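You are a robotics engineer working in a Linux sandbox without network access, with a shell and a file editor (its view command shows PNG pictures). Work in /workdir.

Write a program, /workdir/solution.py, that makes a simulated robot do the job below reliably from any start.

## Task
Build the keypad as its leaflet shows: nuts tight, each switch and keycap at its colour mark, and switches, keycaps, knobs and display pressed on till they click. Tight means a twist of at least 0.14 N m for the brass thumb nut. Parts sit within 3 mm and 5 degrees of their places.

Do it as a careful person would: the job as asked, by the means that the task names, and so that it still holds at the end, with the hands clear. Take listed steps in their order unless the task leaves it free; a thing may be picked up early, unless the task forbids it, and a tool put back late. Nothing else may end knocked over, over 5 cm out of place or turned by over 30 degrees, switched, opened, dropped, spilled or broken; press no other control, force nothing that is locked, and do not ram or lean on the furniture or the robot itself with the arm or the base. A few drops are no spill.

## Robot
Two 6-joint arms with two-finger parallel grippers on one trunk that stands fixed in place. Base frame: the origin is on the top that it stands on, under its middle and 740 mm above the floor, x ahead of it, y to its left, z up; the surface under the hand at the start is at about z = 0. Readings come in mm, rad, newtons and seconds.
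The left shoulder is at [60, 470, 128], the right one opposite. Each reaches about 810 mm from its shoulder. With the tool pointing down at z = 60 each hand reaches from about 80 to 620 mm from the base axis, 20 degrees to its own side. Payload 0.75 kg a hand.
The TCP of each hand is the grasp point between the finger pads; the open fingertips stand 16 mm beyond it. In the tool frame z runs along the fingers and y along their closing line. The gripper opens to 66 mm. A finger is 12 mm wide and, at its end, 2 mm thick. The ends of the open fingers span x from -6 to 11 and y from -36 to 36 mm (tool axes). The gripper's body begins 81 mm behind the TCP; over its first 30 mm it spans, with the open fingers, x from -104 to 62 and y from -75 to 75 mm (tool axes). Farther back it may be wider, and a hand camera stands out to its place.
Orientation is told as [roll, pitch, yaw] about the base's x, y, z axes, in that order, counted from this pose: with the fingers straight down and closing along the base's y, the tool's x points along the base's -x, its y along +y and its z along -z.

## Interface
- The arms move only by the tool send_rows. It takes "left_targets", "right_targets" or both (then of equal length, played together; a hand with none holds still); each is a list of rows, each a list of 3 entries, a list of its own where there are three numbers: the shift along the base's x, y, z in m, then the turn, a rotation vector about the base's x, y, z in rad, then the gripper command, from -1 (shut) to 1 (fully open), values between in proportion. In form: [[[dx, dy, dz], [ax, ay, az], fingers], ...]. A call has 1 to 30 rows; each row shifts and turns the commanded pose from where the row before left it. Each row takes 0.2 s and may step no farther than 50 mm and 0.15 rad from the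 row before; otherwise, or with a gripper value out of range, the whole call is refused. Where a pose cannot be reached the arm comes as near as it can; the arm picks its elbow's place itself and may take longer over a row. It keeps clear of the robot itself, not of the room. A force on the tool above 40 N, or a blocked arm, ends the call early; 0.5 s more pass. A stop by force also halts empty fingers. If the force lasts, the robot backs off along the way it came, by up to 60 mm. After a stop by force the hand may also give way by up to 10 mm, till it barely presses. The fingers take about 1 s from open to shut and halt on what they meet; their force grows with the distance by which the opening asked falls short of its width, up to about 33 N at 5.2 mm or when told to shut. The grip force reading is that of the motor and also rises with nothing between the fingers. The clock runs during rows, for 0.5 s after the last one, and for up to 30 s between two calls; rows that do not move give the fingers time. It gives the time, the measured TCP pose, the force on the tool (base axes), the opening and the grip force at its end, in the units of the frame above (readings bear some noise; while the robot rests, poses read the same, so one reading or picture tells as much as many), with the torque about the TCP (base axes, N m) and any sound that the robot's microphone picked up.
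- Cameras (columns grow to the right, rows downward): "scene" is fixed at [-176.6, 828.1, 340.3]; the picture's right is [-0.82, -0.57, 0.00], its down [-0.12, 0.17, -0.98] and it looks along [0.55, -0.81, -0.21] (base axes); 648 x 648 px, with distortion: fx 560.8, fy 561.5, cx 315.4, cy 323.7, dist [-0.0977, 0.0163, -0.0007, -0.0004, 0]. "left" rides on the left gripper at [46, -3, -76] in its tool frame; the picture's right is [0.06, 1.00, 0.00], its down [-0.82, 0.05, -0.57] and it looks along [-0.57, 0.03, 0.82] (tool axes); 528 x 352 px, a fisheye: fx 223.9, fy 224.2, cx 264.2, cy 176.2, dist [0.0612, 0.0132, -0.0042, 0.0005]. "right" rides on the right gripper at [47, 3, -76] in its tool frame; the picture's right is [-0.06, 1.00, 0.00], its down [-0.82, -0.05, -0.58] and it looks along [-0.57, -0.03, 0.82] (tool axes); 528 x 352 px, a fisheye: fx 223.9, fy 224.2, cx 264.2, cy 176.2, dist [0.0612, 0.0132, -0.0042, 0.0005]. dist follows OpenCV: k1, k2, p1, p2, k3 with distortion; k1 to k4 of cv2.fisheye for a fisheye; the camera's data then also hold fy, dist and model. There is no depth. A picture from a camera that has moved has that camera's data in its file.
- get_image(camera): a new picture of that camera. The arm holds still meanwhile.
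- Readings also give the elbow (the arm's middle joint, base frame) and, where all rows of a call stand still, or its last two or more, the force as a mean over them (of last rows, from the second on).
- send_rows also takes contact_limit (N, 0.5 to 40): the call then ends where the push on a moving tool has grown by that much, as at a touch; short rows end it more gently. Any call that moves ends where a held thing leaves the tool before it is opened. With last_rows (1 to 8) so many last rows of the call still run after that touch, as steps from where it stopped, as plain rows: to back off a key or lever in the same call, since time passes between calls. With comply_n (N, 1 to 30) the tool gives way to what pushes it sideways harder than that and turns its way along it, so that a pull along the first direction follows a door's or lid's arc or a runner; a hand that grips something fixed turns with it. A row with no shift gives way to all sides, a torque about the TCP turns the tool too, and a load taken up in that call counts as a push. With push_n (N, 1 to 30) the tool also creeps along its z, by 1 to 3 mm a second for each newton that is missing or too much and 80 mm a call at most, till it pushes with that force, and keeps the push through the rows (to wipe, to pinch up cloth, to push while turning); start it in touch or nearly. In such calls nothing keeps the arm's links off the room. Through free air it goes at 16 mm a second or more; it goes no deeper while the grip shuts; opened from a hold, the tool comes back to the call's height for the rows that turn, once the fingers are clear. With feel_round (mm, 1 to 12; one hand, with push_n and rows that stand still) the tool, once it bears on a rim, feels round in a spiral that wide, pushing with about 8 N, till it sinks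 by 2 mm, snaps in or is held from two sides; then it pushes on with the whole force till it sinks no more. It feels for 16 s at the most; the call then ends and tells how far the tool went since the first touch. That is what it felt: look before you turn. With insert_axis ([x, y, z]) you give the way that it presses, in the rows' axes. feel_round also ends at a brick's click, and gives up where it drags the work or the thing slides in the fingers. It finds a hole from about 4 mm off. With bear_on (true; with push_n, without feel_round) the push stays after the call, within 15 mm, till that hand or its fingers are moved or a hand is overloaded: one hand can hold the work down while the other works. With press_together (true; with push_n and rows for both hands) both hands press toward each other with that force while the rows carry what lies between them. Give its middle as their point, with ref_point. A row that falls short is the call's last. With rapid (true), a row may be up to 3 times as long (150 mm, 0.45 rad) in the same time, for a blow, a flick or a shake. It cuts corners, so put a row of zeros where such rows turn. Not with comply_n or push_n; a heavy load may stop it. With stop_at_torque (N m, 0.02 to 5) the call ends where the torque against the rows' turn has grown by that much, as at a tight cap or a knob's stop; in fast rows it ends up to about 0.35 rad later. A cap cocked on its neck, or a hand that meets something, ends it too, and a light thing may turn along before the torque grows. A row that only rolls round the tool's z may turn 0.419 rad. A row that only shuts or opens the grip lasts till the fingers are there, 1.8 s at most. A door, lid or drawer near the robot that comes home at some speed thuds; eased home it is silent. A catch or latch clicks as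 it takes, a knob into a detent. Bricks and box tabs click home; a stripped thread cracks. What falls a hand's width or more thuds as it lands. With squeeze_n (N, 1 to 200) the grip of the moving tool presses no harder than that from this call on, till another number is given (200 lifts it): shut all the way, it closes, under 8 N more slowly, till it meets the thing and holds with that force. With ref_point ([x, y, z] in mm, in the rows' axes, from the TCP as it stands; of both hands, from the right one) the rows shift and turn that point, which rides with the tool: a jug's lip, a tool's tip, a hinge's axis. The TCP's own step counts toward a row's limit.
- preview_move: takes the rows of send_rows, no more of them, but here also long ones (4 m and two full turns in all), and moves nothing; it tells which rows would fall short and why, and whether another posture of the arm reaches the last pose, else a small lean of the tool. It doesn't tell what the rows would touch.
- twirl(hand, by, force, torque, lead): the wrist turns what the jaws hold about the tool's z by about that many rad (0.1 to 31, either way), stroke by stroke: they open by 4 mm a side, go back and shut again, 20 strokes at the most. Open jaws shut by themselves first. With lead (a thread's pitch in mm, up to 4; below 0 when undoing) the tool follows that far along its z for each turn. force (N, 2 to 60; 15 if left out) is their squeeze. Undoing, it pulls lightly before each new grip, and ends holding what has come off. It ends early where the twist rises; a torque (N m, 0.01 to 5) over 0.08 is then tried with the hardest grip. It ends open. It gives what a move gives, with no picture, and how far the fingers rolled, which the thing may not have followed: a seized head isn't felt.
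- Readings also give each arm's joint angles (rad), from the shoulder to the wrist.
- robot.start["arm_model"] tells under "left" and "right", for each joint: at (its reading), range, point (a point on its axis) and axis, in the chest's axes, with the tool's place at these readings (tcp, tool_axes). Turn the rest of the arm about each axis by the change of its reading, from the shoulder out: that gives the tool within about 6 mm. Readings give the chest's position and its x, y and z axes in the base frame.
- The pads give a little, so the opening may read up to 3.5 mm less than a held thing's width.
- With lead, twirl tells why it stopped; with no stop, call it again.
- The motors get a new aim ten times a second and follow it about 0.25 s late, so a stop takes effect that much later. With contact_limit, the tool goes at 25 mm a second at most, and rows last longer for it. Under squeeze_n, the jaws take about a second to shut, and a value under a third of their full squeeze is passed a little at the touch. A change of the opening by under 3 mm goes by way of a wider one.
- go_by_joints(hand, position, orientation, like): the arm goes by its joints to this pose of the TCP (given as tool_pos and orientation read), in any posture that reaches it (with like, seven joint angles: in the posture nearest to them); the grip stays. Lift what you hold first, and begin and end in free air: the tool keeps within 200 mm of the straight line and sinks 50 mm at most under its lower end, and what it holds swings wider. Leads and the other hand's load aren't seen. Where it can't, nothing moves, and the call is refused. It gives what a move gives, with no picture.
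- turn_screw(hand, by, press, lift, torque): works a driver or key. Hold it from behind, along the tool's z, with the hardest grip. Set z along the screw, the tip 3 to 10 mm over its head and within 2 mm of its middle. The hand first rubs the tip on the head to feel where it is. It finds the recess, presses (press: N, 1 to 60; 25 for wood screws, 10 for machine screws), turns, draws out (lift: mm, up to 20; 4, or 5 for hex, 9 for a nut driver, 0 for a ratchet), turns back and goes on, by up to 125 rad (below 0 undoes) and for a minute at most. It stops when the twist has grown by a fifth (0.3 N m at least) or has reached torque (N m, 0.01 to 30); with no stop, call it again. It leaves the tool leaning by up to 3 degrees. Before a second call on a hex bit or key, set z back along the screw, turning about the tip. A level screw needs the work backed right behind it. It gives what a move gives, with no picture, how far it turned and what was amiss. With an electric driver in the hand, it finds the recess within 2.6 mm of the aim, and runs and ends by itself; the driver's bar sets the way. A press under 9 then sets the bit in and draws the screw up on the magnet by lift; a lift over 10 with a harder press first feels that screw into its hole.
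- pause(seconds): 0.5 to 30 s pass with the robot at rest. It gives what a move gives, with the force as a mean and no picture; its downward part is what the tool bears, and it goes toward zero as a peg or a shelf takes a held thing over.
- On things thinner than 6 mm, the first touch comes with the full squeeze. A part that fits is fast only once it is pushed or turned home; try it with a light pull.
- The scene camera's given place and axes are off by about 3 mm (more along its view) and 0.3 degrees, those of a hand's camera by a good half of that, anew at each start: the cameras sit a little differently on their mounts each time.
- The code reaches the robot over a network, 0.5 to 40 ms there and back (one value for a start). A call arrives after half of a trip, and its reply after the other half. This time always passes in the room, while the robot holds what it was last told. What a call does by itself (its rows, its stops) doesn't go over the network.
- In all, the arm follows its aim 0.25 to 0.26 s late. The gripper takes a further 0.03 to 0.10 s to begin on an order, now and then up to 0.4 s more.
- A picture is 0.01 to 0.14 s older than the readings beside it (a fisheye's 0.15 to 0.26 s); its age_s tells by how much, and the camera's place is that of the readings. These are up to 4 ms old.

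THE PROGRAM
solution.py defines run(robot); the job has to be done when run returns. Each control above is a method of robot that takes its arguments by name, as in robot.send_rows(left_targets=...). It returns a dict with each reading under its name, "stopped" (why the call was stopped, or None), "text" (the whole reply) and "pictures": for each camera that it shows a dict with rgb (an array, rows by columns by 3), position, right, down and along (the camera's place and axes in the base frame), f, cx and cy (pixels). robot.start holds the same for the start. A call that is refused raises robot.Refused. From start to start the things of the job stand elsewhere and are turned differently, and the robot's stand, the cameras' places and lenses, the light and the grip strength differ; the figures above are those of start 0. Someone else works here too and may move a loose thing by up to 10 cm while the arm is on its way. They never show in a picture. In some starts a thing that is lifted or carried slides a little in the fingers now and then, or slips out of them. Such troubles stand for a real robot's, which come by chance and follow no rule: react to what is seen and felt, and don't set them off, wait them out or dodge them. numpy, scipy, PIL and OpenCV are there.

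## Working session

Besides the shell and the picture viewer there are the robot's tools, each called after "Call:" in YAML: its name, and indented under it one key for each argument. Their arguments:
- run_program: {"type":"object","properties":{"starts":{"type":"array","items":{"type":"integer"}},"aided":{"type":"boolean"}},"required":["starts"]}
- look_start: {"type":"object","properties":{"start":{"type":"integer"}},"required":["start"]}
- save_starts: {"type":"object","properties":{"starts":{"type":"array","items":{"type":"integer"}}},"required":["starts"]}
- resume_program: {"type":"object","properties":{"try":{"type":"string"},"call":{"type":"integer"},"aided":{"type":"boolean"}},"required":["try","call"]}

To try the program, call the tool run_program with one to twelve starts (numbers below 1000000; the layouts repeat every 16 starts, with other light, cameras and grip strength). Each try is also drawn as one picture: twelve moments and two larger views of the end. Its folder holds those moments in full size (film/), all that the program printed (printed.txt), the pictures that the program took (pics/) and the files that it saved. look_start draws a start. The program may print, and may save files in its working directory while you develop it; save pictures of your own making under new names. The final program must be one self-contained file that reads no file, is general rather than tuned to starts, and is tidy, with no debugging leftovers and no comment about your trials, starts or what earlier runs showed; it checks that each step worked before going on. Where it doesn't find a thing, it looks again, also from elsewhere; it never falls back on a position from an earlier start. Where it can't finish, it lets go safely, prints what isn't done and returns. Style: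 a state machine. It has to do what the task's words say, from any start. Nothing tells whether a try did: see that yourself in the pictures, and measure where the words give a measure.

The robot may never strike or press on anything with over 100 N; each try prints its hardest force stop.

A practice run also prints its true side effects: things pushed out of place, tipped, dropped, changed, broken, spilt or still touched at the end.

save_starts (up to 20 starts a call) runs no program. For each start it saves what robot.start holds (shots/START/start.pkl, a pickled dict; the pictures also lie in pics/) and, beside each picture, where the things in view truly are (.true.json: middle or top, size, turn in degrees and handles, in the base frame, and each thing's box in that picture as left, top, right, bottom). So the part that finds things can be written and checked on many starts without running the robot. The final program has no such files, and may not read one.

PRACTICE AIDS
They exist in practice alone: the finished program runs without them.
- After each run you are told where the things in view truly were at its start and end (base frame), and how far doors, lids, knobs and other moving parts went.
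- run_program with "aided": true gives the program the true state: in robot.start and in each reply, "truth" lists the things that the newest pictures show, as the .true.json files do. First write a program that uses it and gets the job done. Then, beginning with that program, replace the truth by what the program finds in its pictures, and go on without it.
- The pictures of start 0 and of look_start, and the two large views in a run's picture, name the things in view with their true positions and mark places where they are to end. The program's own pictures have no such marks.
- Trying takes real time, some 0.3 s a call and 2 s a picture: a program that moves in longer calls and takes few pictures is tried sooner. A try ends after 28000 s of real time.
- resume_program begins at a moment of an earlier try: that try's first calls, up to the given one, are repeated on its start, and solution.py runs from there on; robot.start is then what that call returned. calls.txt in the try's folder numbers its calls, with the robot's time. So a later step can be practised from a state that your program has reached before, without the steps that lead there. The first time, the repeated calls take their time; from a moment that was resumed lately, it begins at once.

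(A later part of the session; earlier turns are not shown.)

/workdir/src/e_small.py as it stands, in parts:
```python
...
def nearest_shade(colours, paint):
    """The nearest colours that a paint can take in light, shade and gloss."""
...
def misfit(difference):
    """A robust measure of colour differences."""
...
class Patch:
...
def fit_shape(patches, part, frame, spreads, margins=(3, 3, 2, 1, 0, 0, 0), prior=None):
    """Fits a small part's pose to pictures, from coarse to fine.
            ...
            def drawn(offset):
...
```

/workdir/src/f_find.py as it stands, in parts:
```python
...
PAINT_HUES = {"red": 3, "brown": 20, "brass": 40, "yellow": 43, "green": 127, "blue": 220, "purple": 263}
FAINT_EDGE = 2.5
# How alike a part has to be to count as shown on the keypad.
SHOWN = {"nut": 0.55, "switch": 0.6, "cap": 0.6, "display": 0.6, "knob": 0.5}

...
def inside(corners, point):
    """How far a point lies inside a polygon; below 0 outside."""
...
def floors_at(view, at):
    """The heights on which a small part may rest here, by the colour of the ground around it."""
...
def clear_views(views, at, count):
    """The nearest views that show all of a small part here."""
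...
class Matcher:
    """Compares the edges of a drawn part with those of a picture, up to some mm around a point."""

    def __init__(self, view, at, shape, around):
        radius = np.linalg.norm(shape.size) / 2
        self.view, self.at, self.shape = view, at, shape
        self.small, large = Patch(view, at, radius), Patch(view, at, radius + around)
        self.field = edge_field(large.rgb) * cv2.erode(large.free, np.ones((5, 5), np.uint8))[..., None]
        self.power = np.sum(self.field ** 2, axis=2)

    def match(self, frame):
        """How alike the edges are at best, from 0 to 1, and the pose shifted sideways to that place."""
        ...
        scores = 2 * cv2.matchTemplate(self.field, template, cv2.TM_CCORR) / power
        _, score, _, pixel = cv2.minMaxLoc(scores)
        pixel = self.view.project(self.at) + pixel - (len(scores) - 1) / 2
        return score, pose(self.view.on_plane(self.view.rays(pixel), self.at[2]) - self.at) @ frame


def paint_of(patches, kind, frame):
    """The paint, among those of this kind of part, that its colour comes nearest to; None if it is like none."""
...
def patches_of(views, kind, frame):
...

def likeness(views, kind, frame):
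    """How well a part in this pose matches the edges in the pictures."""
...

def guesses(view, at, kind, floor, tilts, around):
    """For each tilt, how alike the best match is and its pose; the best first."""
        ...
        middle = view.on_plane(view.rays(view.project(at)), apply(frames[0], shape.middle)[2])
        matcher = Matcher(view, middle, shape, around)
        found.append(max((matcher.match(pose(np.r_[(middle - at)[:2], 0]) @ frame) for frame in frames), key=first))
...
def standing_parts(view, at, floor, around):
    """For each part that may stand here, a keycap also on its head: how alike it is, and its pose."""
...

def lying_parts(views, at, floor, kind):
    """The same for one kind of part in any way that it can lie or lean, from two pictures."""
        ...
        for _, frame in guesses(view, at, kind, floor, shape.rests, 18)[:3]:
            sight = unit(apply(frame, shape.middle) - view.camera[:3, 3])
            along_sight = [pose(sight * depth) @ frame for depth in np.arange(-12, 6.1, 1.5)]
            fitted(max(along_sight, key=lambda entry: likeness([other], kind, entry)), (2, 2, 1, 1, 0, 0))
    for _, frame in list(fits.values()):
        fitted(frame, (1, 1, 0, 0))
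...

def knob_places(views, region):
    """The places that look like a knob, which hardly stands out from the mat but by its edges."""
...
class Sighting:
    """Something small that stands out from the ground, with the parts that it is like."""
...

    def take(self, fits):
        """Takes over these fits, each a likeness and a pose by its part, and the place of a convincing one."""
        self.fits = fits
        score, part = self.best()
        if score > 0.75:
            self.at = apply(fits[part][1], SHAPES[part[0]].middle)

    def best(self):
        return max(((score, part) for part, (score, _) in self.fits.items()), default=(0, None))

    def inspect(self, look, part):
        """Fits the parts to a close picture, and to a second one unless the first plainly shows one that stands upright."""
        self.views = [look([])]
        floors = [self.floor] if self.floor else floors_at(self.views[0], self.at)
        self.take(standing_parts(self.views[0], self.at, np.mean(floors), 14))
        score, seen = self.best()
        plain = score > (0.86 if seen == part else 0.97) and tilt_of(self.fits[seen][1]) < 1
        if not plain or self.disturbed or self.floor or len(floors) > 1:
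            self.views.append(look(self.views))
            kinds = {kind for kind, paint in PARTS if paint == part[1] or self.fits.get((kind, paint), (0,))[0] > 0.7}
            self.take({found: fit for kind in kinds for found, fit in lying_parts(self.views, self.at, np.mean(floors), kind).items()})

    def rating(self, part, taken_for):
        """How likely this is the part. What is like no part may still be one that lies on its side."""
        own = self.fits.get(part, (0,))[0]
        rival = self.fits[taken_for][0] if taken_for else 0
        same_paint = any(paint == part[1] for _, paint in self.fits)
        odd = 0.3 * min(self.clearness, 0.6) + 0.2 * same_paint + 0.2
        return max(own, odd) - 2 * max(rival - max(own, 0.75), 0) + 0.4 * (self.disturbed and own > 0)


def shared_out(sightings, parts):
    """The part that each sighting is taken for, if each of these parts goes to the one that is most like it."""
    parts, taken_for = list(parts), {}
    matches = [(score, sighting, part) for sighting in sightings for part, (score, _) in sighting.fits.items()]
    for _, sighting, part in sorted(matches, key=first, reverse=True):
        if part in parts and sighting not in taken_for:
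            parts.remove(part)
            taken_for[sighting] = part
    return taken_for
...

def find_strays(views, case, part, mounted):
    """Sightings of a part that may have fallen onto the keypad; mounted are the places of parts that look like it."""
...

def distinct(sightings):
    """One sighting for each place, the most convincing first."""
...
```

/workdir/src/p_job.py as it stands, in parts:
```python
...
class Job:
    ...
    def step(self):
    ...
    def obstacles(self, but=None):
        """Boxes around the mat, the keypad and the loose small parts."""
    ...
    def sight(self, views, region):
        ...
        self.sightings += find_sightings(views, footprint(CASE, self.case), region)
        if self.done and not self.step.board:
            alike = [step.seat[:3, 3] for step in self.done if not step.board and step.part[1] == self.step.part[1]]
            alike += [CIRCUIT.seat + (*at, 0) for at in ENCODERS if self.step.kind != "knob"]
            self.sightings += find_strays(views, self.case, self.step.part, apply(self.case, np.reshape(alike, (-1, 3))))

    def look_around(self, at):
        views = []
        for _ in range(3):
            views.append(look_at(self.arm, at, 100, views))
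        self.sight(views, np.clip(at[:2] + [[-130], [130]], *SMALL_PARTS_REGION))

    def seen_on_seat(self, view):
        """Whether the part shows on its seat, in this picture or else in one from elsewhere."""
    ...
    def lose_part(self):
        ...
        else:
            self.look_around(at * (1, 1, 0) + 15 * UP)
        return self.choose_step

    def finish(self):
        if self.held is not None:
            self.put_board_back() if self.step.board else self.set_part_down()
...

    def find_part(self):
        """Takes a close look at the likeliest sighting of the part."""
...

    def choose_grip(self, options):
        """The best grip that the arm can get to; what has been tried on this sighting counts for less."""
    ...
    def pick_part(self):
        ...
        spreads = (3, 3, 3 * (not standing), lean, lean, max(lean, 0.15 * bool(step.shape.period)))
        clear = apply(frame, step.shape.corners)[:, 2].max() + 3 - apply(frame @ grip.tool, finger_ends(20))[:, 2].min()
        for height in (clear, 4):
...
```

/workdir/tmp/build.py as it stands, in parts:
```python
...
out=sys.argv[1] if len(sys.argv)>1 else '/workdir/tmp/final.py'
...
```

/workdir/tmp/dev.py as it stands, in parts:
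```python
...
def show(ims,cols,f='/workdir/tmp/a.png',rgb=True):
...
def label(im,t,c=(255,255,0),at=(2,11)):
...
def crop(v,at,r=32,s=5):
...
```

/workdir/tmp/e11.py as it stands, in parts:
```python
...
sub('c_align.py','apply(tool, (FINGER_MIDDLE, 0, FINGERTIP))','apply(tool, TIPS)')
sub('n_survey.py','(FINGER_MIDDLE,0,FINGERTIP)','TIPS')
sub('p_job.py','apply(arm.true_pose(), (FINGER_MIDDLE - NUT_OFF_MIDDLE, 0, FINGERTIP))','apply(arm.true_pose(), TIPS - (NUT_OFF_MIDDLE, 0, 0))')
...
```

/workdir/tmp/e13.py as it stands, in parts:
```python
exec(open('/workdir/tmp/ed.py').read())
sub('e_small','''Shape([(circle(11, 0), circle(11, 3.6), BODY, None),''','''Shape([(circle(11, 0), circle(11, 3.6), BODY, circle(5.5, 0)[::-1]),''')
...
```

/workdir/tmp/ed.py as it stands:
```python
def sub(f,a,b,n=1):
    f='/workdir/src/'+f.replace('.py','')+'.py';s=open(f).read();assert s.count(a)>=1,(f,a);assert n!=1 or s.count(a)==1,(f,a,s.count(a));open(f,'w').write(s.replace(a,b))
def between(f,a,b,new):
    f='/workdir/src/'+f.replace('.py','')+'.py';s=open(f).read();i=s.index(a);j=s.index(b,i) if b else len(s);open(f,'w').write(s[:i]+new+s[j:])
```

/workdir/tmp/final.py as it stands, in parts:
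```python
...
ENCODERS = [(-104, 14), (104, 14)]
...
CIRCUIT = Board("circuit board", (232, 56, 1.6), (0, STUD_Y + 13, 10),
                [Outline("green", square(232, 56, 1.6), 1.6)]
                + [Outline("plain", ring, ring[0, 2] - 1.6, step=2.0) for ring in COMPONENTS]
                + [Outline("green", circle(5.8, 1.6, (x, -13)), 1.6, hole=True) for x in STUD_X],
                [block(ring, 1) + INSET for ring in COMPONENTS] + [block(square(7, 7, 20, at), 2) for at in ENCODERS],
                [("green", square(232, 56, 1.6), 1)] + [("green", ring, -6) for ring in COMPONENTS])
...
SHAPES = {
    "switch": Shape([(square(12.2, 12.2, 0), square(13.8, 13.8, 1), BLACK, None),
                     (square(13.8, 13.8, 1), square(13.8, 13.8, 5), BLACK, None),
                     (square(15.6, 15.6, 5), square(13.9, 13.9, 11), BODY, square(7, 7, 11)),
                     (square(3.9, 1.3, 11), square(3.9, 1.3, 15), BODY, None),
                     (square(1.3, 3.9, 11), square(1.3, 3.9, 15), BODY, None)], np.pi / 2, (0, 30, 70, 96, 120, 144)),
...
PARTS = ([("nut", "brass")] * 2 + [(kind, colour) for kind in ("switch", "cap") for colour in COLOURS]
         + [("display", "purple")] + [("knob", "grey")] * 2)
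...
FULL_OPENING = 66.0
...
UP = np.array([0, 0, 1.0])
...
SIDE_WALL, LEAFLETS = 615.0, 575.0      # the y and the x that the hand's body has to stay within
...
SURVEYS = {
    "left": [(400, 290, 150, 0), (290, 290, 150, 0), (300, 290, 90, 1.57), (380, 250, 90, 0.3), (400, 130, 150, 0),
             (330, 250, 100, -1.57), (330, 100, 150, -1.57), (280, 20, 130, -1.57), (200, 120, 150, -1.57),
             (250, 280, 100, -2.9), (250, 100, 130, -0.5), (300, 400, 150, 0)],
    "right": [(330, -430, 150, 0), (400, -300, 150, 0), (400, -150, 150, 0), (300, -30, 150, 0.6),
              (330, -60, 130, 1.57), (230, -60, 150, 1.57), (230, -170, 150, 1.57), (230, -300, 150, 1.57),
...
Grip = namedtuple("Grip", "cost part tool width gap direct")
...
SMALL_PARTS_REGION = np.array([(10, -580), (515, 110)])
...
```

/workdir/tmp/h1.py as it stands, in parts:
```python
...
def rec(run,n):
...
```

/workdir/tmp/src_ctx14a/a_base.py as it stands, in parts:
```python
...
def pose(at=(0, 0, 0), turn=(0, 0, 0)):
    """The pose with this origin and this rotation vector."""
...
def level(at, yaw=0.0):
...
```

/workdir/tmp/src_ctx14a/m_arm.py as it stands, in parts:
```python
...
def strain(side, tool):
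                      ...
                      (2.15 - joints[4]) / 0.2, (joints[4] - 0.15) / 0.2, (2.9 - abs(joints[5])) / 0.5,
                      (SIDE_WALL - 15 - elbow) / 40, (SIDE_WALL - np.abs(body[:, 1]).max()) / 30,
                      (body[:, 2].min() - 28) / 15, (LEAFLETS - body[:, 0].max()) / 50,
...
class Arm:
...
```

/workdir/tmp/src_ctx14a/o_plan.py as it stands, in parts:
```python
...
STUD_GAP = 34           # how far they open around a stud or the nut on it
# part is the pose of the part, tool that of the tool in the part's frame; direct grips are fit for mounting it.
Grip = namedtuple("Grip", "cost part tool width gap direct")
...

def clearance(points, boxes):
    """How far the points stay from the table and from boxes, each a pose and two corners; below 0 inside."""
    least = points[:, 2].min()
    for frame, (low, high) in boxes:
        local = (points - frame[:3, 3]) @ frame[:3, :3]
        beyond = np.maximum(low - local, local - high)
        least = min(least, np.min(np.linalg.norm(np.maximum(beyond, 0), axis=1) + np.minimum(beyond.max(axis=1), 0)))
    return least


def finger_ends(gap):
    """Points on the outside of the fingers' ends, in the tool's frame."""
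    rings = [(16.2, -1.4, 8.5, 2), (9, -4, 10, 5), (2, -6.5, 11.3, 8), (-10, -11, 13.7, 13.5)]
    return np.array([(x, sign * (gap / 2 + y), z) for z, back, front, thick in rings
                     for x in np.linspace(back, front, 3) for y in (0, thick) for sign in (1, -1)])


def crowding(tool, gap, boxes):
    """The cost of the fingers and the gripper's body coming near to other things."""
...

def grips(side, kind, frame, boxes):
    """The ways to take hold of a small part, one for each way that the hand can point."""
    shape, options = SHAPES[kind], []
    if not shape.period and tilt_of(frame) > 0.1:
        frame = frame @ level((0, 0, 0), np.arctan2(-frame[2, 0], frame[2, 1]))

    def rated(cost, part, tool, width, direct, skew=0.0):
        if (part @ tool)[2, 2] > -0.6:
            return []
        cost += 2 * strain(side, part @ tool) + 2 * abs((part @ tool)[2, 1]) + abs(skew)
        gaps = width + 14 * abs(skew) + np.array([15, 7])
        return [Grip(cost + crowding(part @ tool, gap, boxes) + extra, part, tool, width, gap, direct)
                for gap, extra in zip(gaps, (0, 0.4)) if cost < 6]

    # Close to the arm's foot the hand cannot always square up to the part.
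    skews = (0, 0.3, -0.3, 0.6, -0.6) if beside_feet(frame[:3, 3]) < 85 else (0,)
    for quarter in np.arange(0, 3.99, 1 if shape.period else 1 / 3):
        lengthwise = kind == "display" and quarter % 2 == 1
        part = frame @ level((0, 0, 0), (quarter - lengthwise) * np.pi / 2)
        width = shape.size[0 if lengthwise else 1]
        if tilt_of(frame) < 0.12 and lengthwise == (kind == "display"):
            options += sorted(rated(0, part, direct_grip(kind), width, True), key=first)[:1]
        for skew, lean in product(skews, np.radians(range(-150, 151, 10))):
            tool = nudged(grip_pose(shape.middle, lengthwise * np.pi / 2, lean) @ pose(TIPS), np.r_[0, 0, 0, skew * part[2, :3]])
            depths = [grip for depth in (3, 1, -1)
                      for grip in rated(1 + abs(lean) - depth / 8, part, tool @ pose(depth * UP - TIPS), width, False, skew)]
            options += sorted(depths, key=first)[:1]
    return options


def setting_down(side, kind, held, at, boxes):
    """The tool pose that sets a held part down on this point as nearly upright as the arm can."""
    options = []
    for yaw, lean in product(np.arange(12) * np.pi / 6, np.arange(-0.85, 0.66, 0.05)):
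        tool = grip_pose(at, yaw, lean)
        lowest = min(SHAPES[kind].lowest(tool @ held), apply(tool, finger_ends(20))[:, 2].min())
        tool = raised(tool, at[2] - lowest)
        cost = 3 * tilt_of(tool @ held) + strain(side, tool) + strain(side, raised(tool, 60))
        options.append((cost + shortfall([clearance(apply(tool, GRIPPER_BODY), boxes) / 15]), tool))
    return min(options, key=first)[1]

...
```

```bash
cd /workdir; cat > tmp/v1.py <<'EOF'
__name__='x'
exec(open('/workdir/tmp/h1.py').read())
ims=[]
import copy as cp
for run,paint,at,ns in (('032_start99','brown',(283,-8,28),(812,816)),('032_start126','brown',(357,0,28),(658,665)),('032_start99','blue',(297,-18,28),(1179,1185)),('032_start96','white',(296,-40,28),(973,)),('032_start96','green',(316,-40,28),(973,)),('032_start96','yellow',(340,-50,28),(975,)),('032_start96','red',(270,-10,28),(975,))):
  for n in ns:
    v=rec(run,n);at=np.array(at,float)
    ims.append(label(crop(v,at,45,2.5),f'{run[-3:]} {n} {paint}'))
    w=cp.copy(v);p=np.exp(-misfit(v.rgb-nearest_shade(v.rgb,paint)));w.rgb=np.dstack([p*255]*3).astype(np.float32)
    ims.append(crop(w,at,45,2.5))
show(ims,6)
EOF
python3 tmp/v1.py
```

```text
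(no output)
```

View /workdir/tmp/a.png

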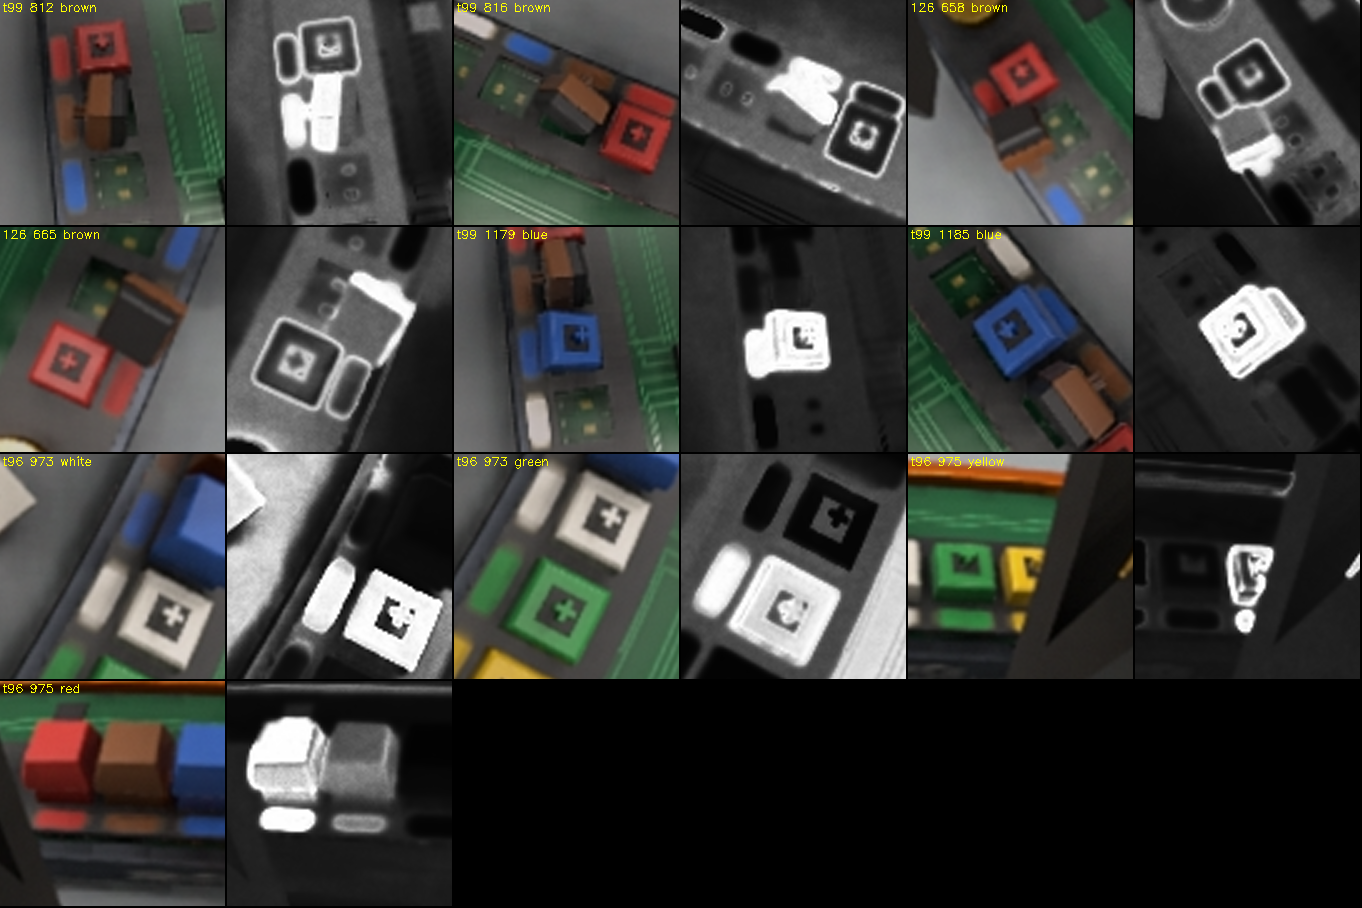

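```bash
cd /workdir
cat > tmp/e14.py <<'EOF'
exec(open('/workdir/tmp/ed.py').read())
# wall
sub('m_arm','(SIDE_WALL - 15 - elbow) / 40','(SIDE_WALL - 35 - elbow) / 25')
# colour-aware matcher
sub('f_find','''    """Compares the edges of a drawn part with those of a picture, up to some mm around a point."""

    def __init__(self, view, at, shape, around):
''','''    """Compares the edges of a drawn part with those of a picture, up to some mm around a point.

    With a paint, places of another colour count for less."""

    def __init__(self, view, at, shape, around, paint=None):
''')
sub('f_find','''        self.power = np.sum(self.field ** 2, axis=2)
''','''        self.power = np.sum(self.field ** 2, axis=2)
        self.painted = np.exp(-misfit(large.rgb - nearest_shade(large.rgb, paint))).astype(np.float32) if paint else None
''')
sub('f_find','''        _, score, _, pixel = cv2.minMaxLoc(scores)
''','''        if self.painted is not None:
            body = ((drawn[..., 0] > 85) & (drawn[..., 2] < drawn[..., 0] + 20)).astype(np.float32)
            scores *= np.minimum(0.4 + cv2.matchTemplate(self.painted, body, cv2.TM_CCORR) / (body.sum() + 3), 1)
        _, score, _, pixel = cv2.minMaxLoc(scores)
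''')
sub('f_find','def guesses(view, at, kind, floor, tilts, around):','def guesses(view, at, kind, floor, tilts, around, paint=None):')
sub('f_find','Matcher(view, middle, shape, around)','Matcher(view, middle, shape, around, paint)')
between('f_find','def lying_parts(','def knob_places','''def lying_parts(views, at, floor, kind, wanted, mounted):
    """The same for one kind of part in any way that it can lie or lean, from two pictures.

    The wanted paint is looked for first; mounted are the middles of the parts on the keypad, which do not count."""
    shape, fits = SHAPES[kind], {}

    def fitted(frame, margins):
        patches = patches_of(views, kind, frame)
        paint = paint_of(patches, kind, frame)
        if paint:
            spreads = (4, 4, 4, 0.25, 0.25, 0.25 * bool(shape.period or tilt_of(frame)))
            frame = fit_shape(patches, (kind, paint), frame, spreads, margins)
            faint = tilt_of(frame) < 1 if paint in ("grey", "white") else paint == "brass" and 1 < tilt_of(frame) < 2.4
            paint, fit = paint_of(patches, kind, frame), (likeness(views, kind, frame) + 0.1 * faint, frame)
        if paint and all(np.linalg.norm(apply(frame, shape.middle) - place) > 6 for place in mounted):
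            fits[kind, paint] = max(fit, fits.get((kind, paint), fit), key=first)

    for view, other in (views, views[::-1]):
        for _, frame in guesses(view, at, kind, floor, shape.rests, 18, wanted)[:3]:
            sight = unit(apply(frame, shape.middle) - view.camera[:3, 3])
            along_sight = [pose(sight * depth) @ frame for depth in np.arange(-24 if floor > 15 else -12, 7.6, 1.5)]
            fitted(max(along_sight, key=lambda entry: likeness([other], kind, entry, wanted)), (2, 2, 1, 1, 0, 0))
    for _, frame in list(fits.values()):
        fitted(frame, (1, 1, 0, 0))
    return fits


''')
between('f_find','def likeness(','def guesses','''def likeness(views, kind, frame, paint=None):
    """How well a part in this pose matches the edges in the pictures."""
    shape = SHAPES[kind]
    return float(np.mean([Matcher(view, apply(frame, shape.middle), shape, 0, paint).match(frame)[0] for view in views]))


''')
between('f_find','    def take(self, fits):','    def rating(','''    def take(self, fits):
        """Takes over these fits, each a likeness and a pose by its part, and the place of a convincing one."""
        self.fits = fits
        score, part = self.best()
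        if score > 0.75:
            self.at = self.middle(part)

    def best(self):
        return max(((score, part) for part, (score, _) in self.fits.items()), default=(0, None))

    def score(self, part):
        return self.fits.get(part, (0,))[0]

    def middle(self, part):
        return apply(self.fits[part][1], SHAPES[part[0]].middle)

    def inspect(self, look, part, mounted):
        """Fits the parts to a close picture, and to a second one unless the first plainly shows one that stands upright."""
        self.views, at = [look([])], self.at
        floors = [self.floor] if self.floor else floors_at(self.views[0], at)
        self.take({} if self.floor else standing_parts(self.views[0], at, np.mean(floors), 14))
        score, seen = self.best()
        plain = score > (0.86 if seen == part else 0.97) and tilt_of(self.fits[seen][1]) < 1
        if not plain or self.disturbed or len(floors) > 1:
            self.at, fits = self.at if seen == part else at, {}
            self.views.append(look(self.views))
            for kind in {other[0] for other in PARTS if other[1] == part[1] or self.score(other) > 0.7}:
                fits.update(lying_parts(self.views, self.at, np.mean(floors), kind, part[1], mounted))
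            self.take(fits)

    def split_off(self, part):
        """Keeps the fits that lie where that of this part does. Returns sightings for the convincing ones among the rest."""
        beside = [other for other in self.fits if np.linalg.norm(self.middle(other) - self.middle(part)) > 11]
        others = [Sighting(self.at, 0.5, {other: self.fits[other]}) for other in beside if self.score(other) > 0.75]
        self.fits = {other: fit for other, fit in self.fits.items() if other not in beside}
        self.at = self.middle(part)
        return others

''')
sub('f_find','''        own = self.fits.get(part, (0,))[0]
        rival = self.fits[taken_for][0] if taken_for else 0
''','''        own, rival = self.score(part), self.score(taken_for)
''')
between('f_find','def find_strays(','def distinct','''def find_strays(views, case, part, twins):
    """Sightings of a part that may have fallen onto the keypad; twins are the places of things that look like it."""
    (kind, paint), floor, sightings = part, case[2, 3] + STRAY_FLOOR, []
    for at in apply(case, ground_grid((-110, -22), (111, 23), 20, 22.0).reshape(-1, 3)):
        views_here = clear_views(views, at, 2)
        for view, other in zip(views_here, views_here[::-1]):
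            score, frame = guesses(view, at, kind, floor, SHAPES[kind].rests, 12, paint)[0]
            if score > 0.5:
                frame = in_depth(view, other, kind, frame, paint)
                score, middle = likeness(views_here, kind, frame, paint), apply(frame, SHAPES[kind].middle)
                if score > 0.45 and all(np.linalg.norm((middle - place)[:2]) > 10 for place in twins):
                    sightings.append(Sighting(middle, 0.25, {part: (score, frame)}, score > 0.78, floor))
    return distinct(sightings)[:3]


''')
sub('f_find','''            sight = unit(apply(frame, shape.middle) - view.camera[:3, 3])
            along_sight = [pose(sight * depth) @ frame for depth in np.arange(-24 if floor > 15 else -12, 7.6, 1.5)]
            fitted(max(along_sight, key=lambda entry: likeness([other], kind, entry, wanted)), (2, 2, 1, 1, 0, 0))
''','''            fitted(in_depth(view, other, kind, frame, wanted), (2, 2, 1, 1, 0, 0))
''')
sub('f_find','''def lying_parts(''','''def in_depth(view, other, kind, frame, paint):
    """A pose that fits one picture, shifted along its line of sight to where it fits the other one best."""
    middle = apply(frame, SHAPES[kind].middle)
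    depths = np.arange(-24 if middle[2] > 24 else -12, 7.6, 1.5)
    options = [pose(unit(middle - view.camera[:3, 3]) * depth) @ frame for depth in depths]
    return max(options, key=lambda option: likeness([other], kind, option, paint))


def lying_parts(''')
sub('f_find','''FAINT_EDGE = 2.5
''','''FAINT_EDGE = 2.5
STRAY_FLOOR = 14.0      # about how high, in the case's frame, a part rests that has fallen onto the keypad
''')
# job
between('p_job','''        if self.done and not self.step.board:
            alike''','''    def look_around''','''        if self.done and not self.step.board:
            twins = [step.seat[:3, 3] for step in self.done if step.part == self.step.part]
            twins += [CIRCUIT.seat + (*at, 0) for at in ENCODERS if self.step.kind != "knob"]
            self.sightings += find_strays(views, self.case, self.step.part, apply(self.case, np.reshape(twins, (-1, 3))))

    def look_along_keypad(self):
        views = []
        for x in (-75, -75, 0, 0, 75, 75):
            views.append(look_at(self.arm, apply(self.case, (x, 0, 20)), 55, views[-1:], self.obstacles()))
        return views

''')
sub('p_job','''            self.look_around(at * (1, 1, 0) + 15 * UP)
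''','''            self.look_around(at * (1, 1, 0) + 15 * UP)
            if beside_case(self.case, at)[0] < 5:
                floor = self.case[2, 3] + STRAY_FLOOR
                self.sightings.append(Sighting(np.r_[at[:2], floor + 7], 0.6, {}, floor=floor))
''')
between('p_job','''    def find_part(self):''','''    def choose_grip''','''    def taken_for(self):
        return shared_out(self.sightings, [step.part for step in self.to_do + self.left_undone if step.seat is not None])

    def find_part(self):
        """Takes a close look at the likeliest sighting of the part."""
        arm, part, taken_for = self.arm, self.step.part, self.taken_for()
        arm.gap = FULL_OPENING
        ratings = {sighting: sighting.rating(part, taken_for.get(sighting)) for sighting in self.sightings}
        likely = [sighting for sighting in self.sightings if part not in sighting.ruled_out and ratings[sighting] > 0.33]
        if self.step.near is not None:
            likely = [sighting for sighting in likely if np.linalg.norm(sighting.at - self.step.near) < 25]
            if not likely:
                self.to_do.pop(0)
                return self.choose_step
        if not likely:
            self.sight(look_from(arm, SURVEYS[arm.side]) + self.look_along_keypad(), SMALL_PARTS_REGION)
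            raise Trouble(f"the {self.step.name} had to be searched for anew")
        sighting = self.target = max(likely, key=ratings.get)
        expected = sighting.best()[0] > 0.75 and not sighting.floor
        mounted = [apply(self.case @ step.seat, step.shape.middle) for step in self.done if not step.board]
        sighting.ruled_out.add(part)
        sighting.inspect(lambda earlier: look_at(arm, sighting.at, 35, earlier, self.obstacles()), part, mounted)
        log('  inspect',part,sighting.at.round(),[v.n for v in sighting.views],'K' if sighting.floor else '',{p[0][:3]+p[1][:3]:round(f[0],2) for p,f in sighting.fits.items() if p},ps(sighting.fits[part][1]) if part in sighting.fits else '')  #dbg
        if sighting.score(part) > 0.68 - 0.012 * self.step.failures:
            self.sightings += [new for new in sighting.split_off(part)
                               if all(np.linalg.norm((new.at - old.at)[:2]) > 10 for old in self.sightings)]
            # Another part may fit a little better as long as that one has been seen elsewhere.
            if sighting.score(part) >= max(sighting.score(self.taken_for().get(sighting)), sighting.best()[0] - 0.1):
                sighting.ruled_out.clear()
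                self.sightings = [other for other in self.sightings if other is sighting or not other.floor]
                return self.pick_part
        if sighting.floor:
            self.sightings.remove(sighting)
        elif expected and sighting.best()[0] < 0.68:
            self.look_around(sighting.at)
            raise Trouble(f"the {self.step.name} is not where it had been")
        return self.find_part

''')
# grips
between('o_plan','def clearance(','def crowding','''def clearance(points, boxes):
    """How far the points stay from the table and from boxes, each a pose and two corners; below 0 inside."""
    least = points[:, 2].min()
    for frame, (low, high) in boxes:
        local = (points - frame[:3, 3]) @ frame[:3, :3]
        beyond = np.maximum(low - local, local - high)
        least = min(least, np.min(np.linalg.norm(np.maximum(beyond, 0), axis=1) + np.minimum(beyond.max(axis=1), 0)))
    return least


def finger_points(gap):
    """Points all over the fingers, in the tool's frame."""
    return np.vstack([(FINGER + (0, gap / 2, 0)) * (1, sign, 1) for sign in (1, -1)])


''')
sub('o_plan','''# part is the pose''','''# A finger's cross-sections, each as z, its back and its front along x, and its thickness; and points that fill it.
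FINGER_CUTS = np.array([(-35, -20, 20.5, 40), (-22, -15.4, 17.5, 19), (16.2, -1.4, 8.5, 2)])
FINGER = np.array([(x, y, z) for z in np.linspace(-35, 16.2, 10)
                   for back, front, thick in [[np.interp(z, FINGER_CUTS[:, 0], column) for column in FINGER_CUTS.T[1:]]]
                   for x, y in product(np.linspace(back, front, 4), np.linspace(0, thick, 3))])
# part is the pose''')
sub('o_plan','finger_ends','finger_points',0);sub('p_job','finger_ends','finger_points',0);sub('n_survey','finger_ends','finger_points',0)
between('o_plan','def grips(','def setting_down','''def grips(side, kind, frame, boxes):
    """The ways to take hold of a small part, one for each way that the hand can point."""
    shape, options, middle = SHAPES[kind], [], apply(frame, SHAPES[kind].middle)
    boxes = [box for box in boxes if clearance(middle[None] + 30 * UP, [box]) < 40 or clearance(middle[None], [box]) < 80]
    if not shape.period and tilt_of(frame) > 0.1:
        frame = frame @ level((0, 0, 0), np.arctan2(-frame[2, 0], frame[2, 1]))

    def rated(cost, part, tool, width, direct, wider=0.0):
        if (part @ tool)[2, 2] > -0.6:
            return []
        cost += 2 * strain(side, part @ tool) + 2 * abs((part @ tool)[2, 1])
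        return [Grip(cost + crowding(part @ tool, width + wider + room, boxes) + extra, part, tool, width, width + wider + room, direct)
                for room, extra in ((15, 0), (7, 0.4)) if cost < 7]

    def best_depth(cost, part, tool, width, wider):
        """tool has its TCP in the part's middle."""
        return sorted((grip for depth in (3, 1, -1, -3) for grip in rated(
            cost - depth / 8, part, tool @ pose(depth * UP - TIPS), width, False, wider)), key=first)[:1]

    # Close to the arm's foot the hand cannot always square up to the part.
    skews = (0, 0.3, -0.3, 0.6, -0.6) if beside_feet(middle) < 85 else (0,)
    for quarter in np.arange(0, 3.99, 1 if shape.period else 1 / 3):
        lengthwise = kind == "display" and quarter % 2 == 1
        part = frame @ level((0, 0, 0), (quarter - lengthwise) * np.pi / 2)
        width = shape.size[0 if lengthwise else 1]
        if tilt_of(frame) < 0.12 and lengthwise == (kind == "display"):
            options += sorted(rated(0, part, direct_grip(kind), width, True), key=first)[:1]
        for skew, lean in product(skews, np.radians(range(-150, 151, 10))):
            tool = nudged(grip_pose(shape.middle, lengthwise * np.pi / 2, lean) @ pose(TIPS), np.r_[0, 0, 0, skew * part[2, :3]])
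            options += best_depth(1 + abs(lean) + abs(skew), part, tool, width, 14 * abs(skew))
    # Where a part is hemmed in, any grip from above will do that gets it out.
    yaws = np.arange(24) * np.pi / 12
    spans = [(apply(frame, shape.corners) - middle) @ (-np.sin(yaw), np.cos(yaw), 0) for yaw in yaws]
    least = min(np.ptp(span) for span in spans)
    for (yaw, span), lean in product(zip(yaws, spans), (0, 0.35, -0.35)):
        tool, wider = grip_pose(middle, yaw, lean) @ pose(TIPS + (0, (span.max() + span.min()) / 2, 0)), np.ptp(span) - least
        options += best_depth(4 + abs(lean) + wider / 5, frame, inverse(frame) @ tool, least, wider) if wider < 8 else []
    return options


''')
EOF
python3 tmp/e14.py; python3 tmp/build.py | tail -20
```

```text
unused local usable in align_views
unused local trial_cameras in along
unused local trial_points in along
unused local trial in misses
unused local spreads in locate
unused local seed in locate
unused local roll in locate
unused local group in __init__
unused local ring in clear_views
unused local shape in patches_of
unused local shape in likeness
unused local fingers in rows
unused local camera in look_at
unused local lifted in move_case
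unused local taken_for in find_part
unused local seat in at_seat
unused globals ['FINGER_CUTS']
unused methods [] unused attributes []
unknown attributes ['SPREADS']
2558 lines; over 125: [523, 643, 1019, 1610, 1630, 1647, 1753, 2035]
```

```bash
cd /workdir; wc -l src/*; ls tmp | head -100
```

```text
   167 src/a_base.py
   165 src/b_view.py
    92 src/c_align.py
   228 src/d_boards.py
   209 src/e_small.py
   316 src/f_find.py
   318 src/m_arm.py
    82 src/n_survey.py
   187 src/o_plan.py
   843 src/p_job.py
  2607 total
B0.pkl
B1.pkl
B10.pkl
B11.pkl
B12.pkl
B13.pkl
B14.pkl
B15.pkl
B2.pkl
B3.pkl
B4.pkl
B5.pkl
B6.pkl
B7.pkl
B8.pkl
B9.pkl
F.pkl
S0.pkl
S1.pkl
S10.pkl
S11.pkl
S12.pkl
S13.pkl
S14.pkl
S15.pkl
S16.pkl
S17.pkl
S19.pkl
S2.pkl
S20.pkl
S27.pkl
S28.pkl
S29.pkl
S3.pkl
S30.pkl
S4.pkl
S5.pkl
S6.pkl
S7.pkl
S8.pkl
S9.pkl
__pycache__
a.png
base.py
build.py
c37.pkl
cal1.pkl
cam.py
cs.py
cs2.py
cs3.py
dev.py
e1.py
e10.py
e11.py
e12.py
e13.py
e14.py
e2.py
e3.py
e4.py
e5.py
e6.py
e7.py
e8.py
e9.py
ed.py
exp.py
f.sh
f0.py
f1.py
f2.py
f3.py
f_find_old.txt
fake.py
fake2.py
final.py
fing.pkl
g1.py
g2.py
g3.py
g4.py
g5.py
g6.py
h1.py
h2.py
h3.py
h4.py
h5.py
harness.py
holds.pkl
i1.py
i2.py
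i2_0.txt
i2_1.txt
id0.pkl
id14.pkl
insp.pkl
j1.py
k.sh
```

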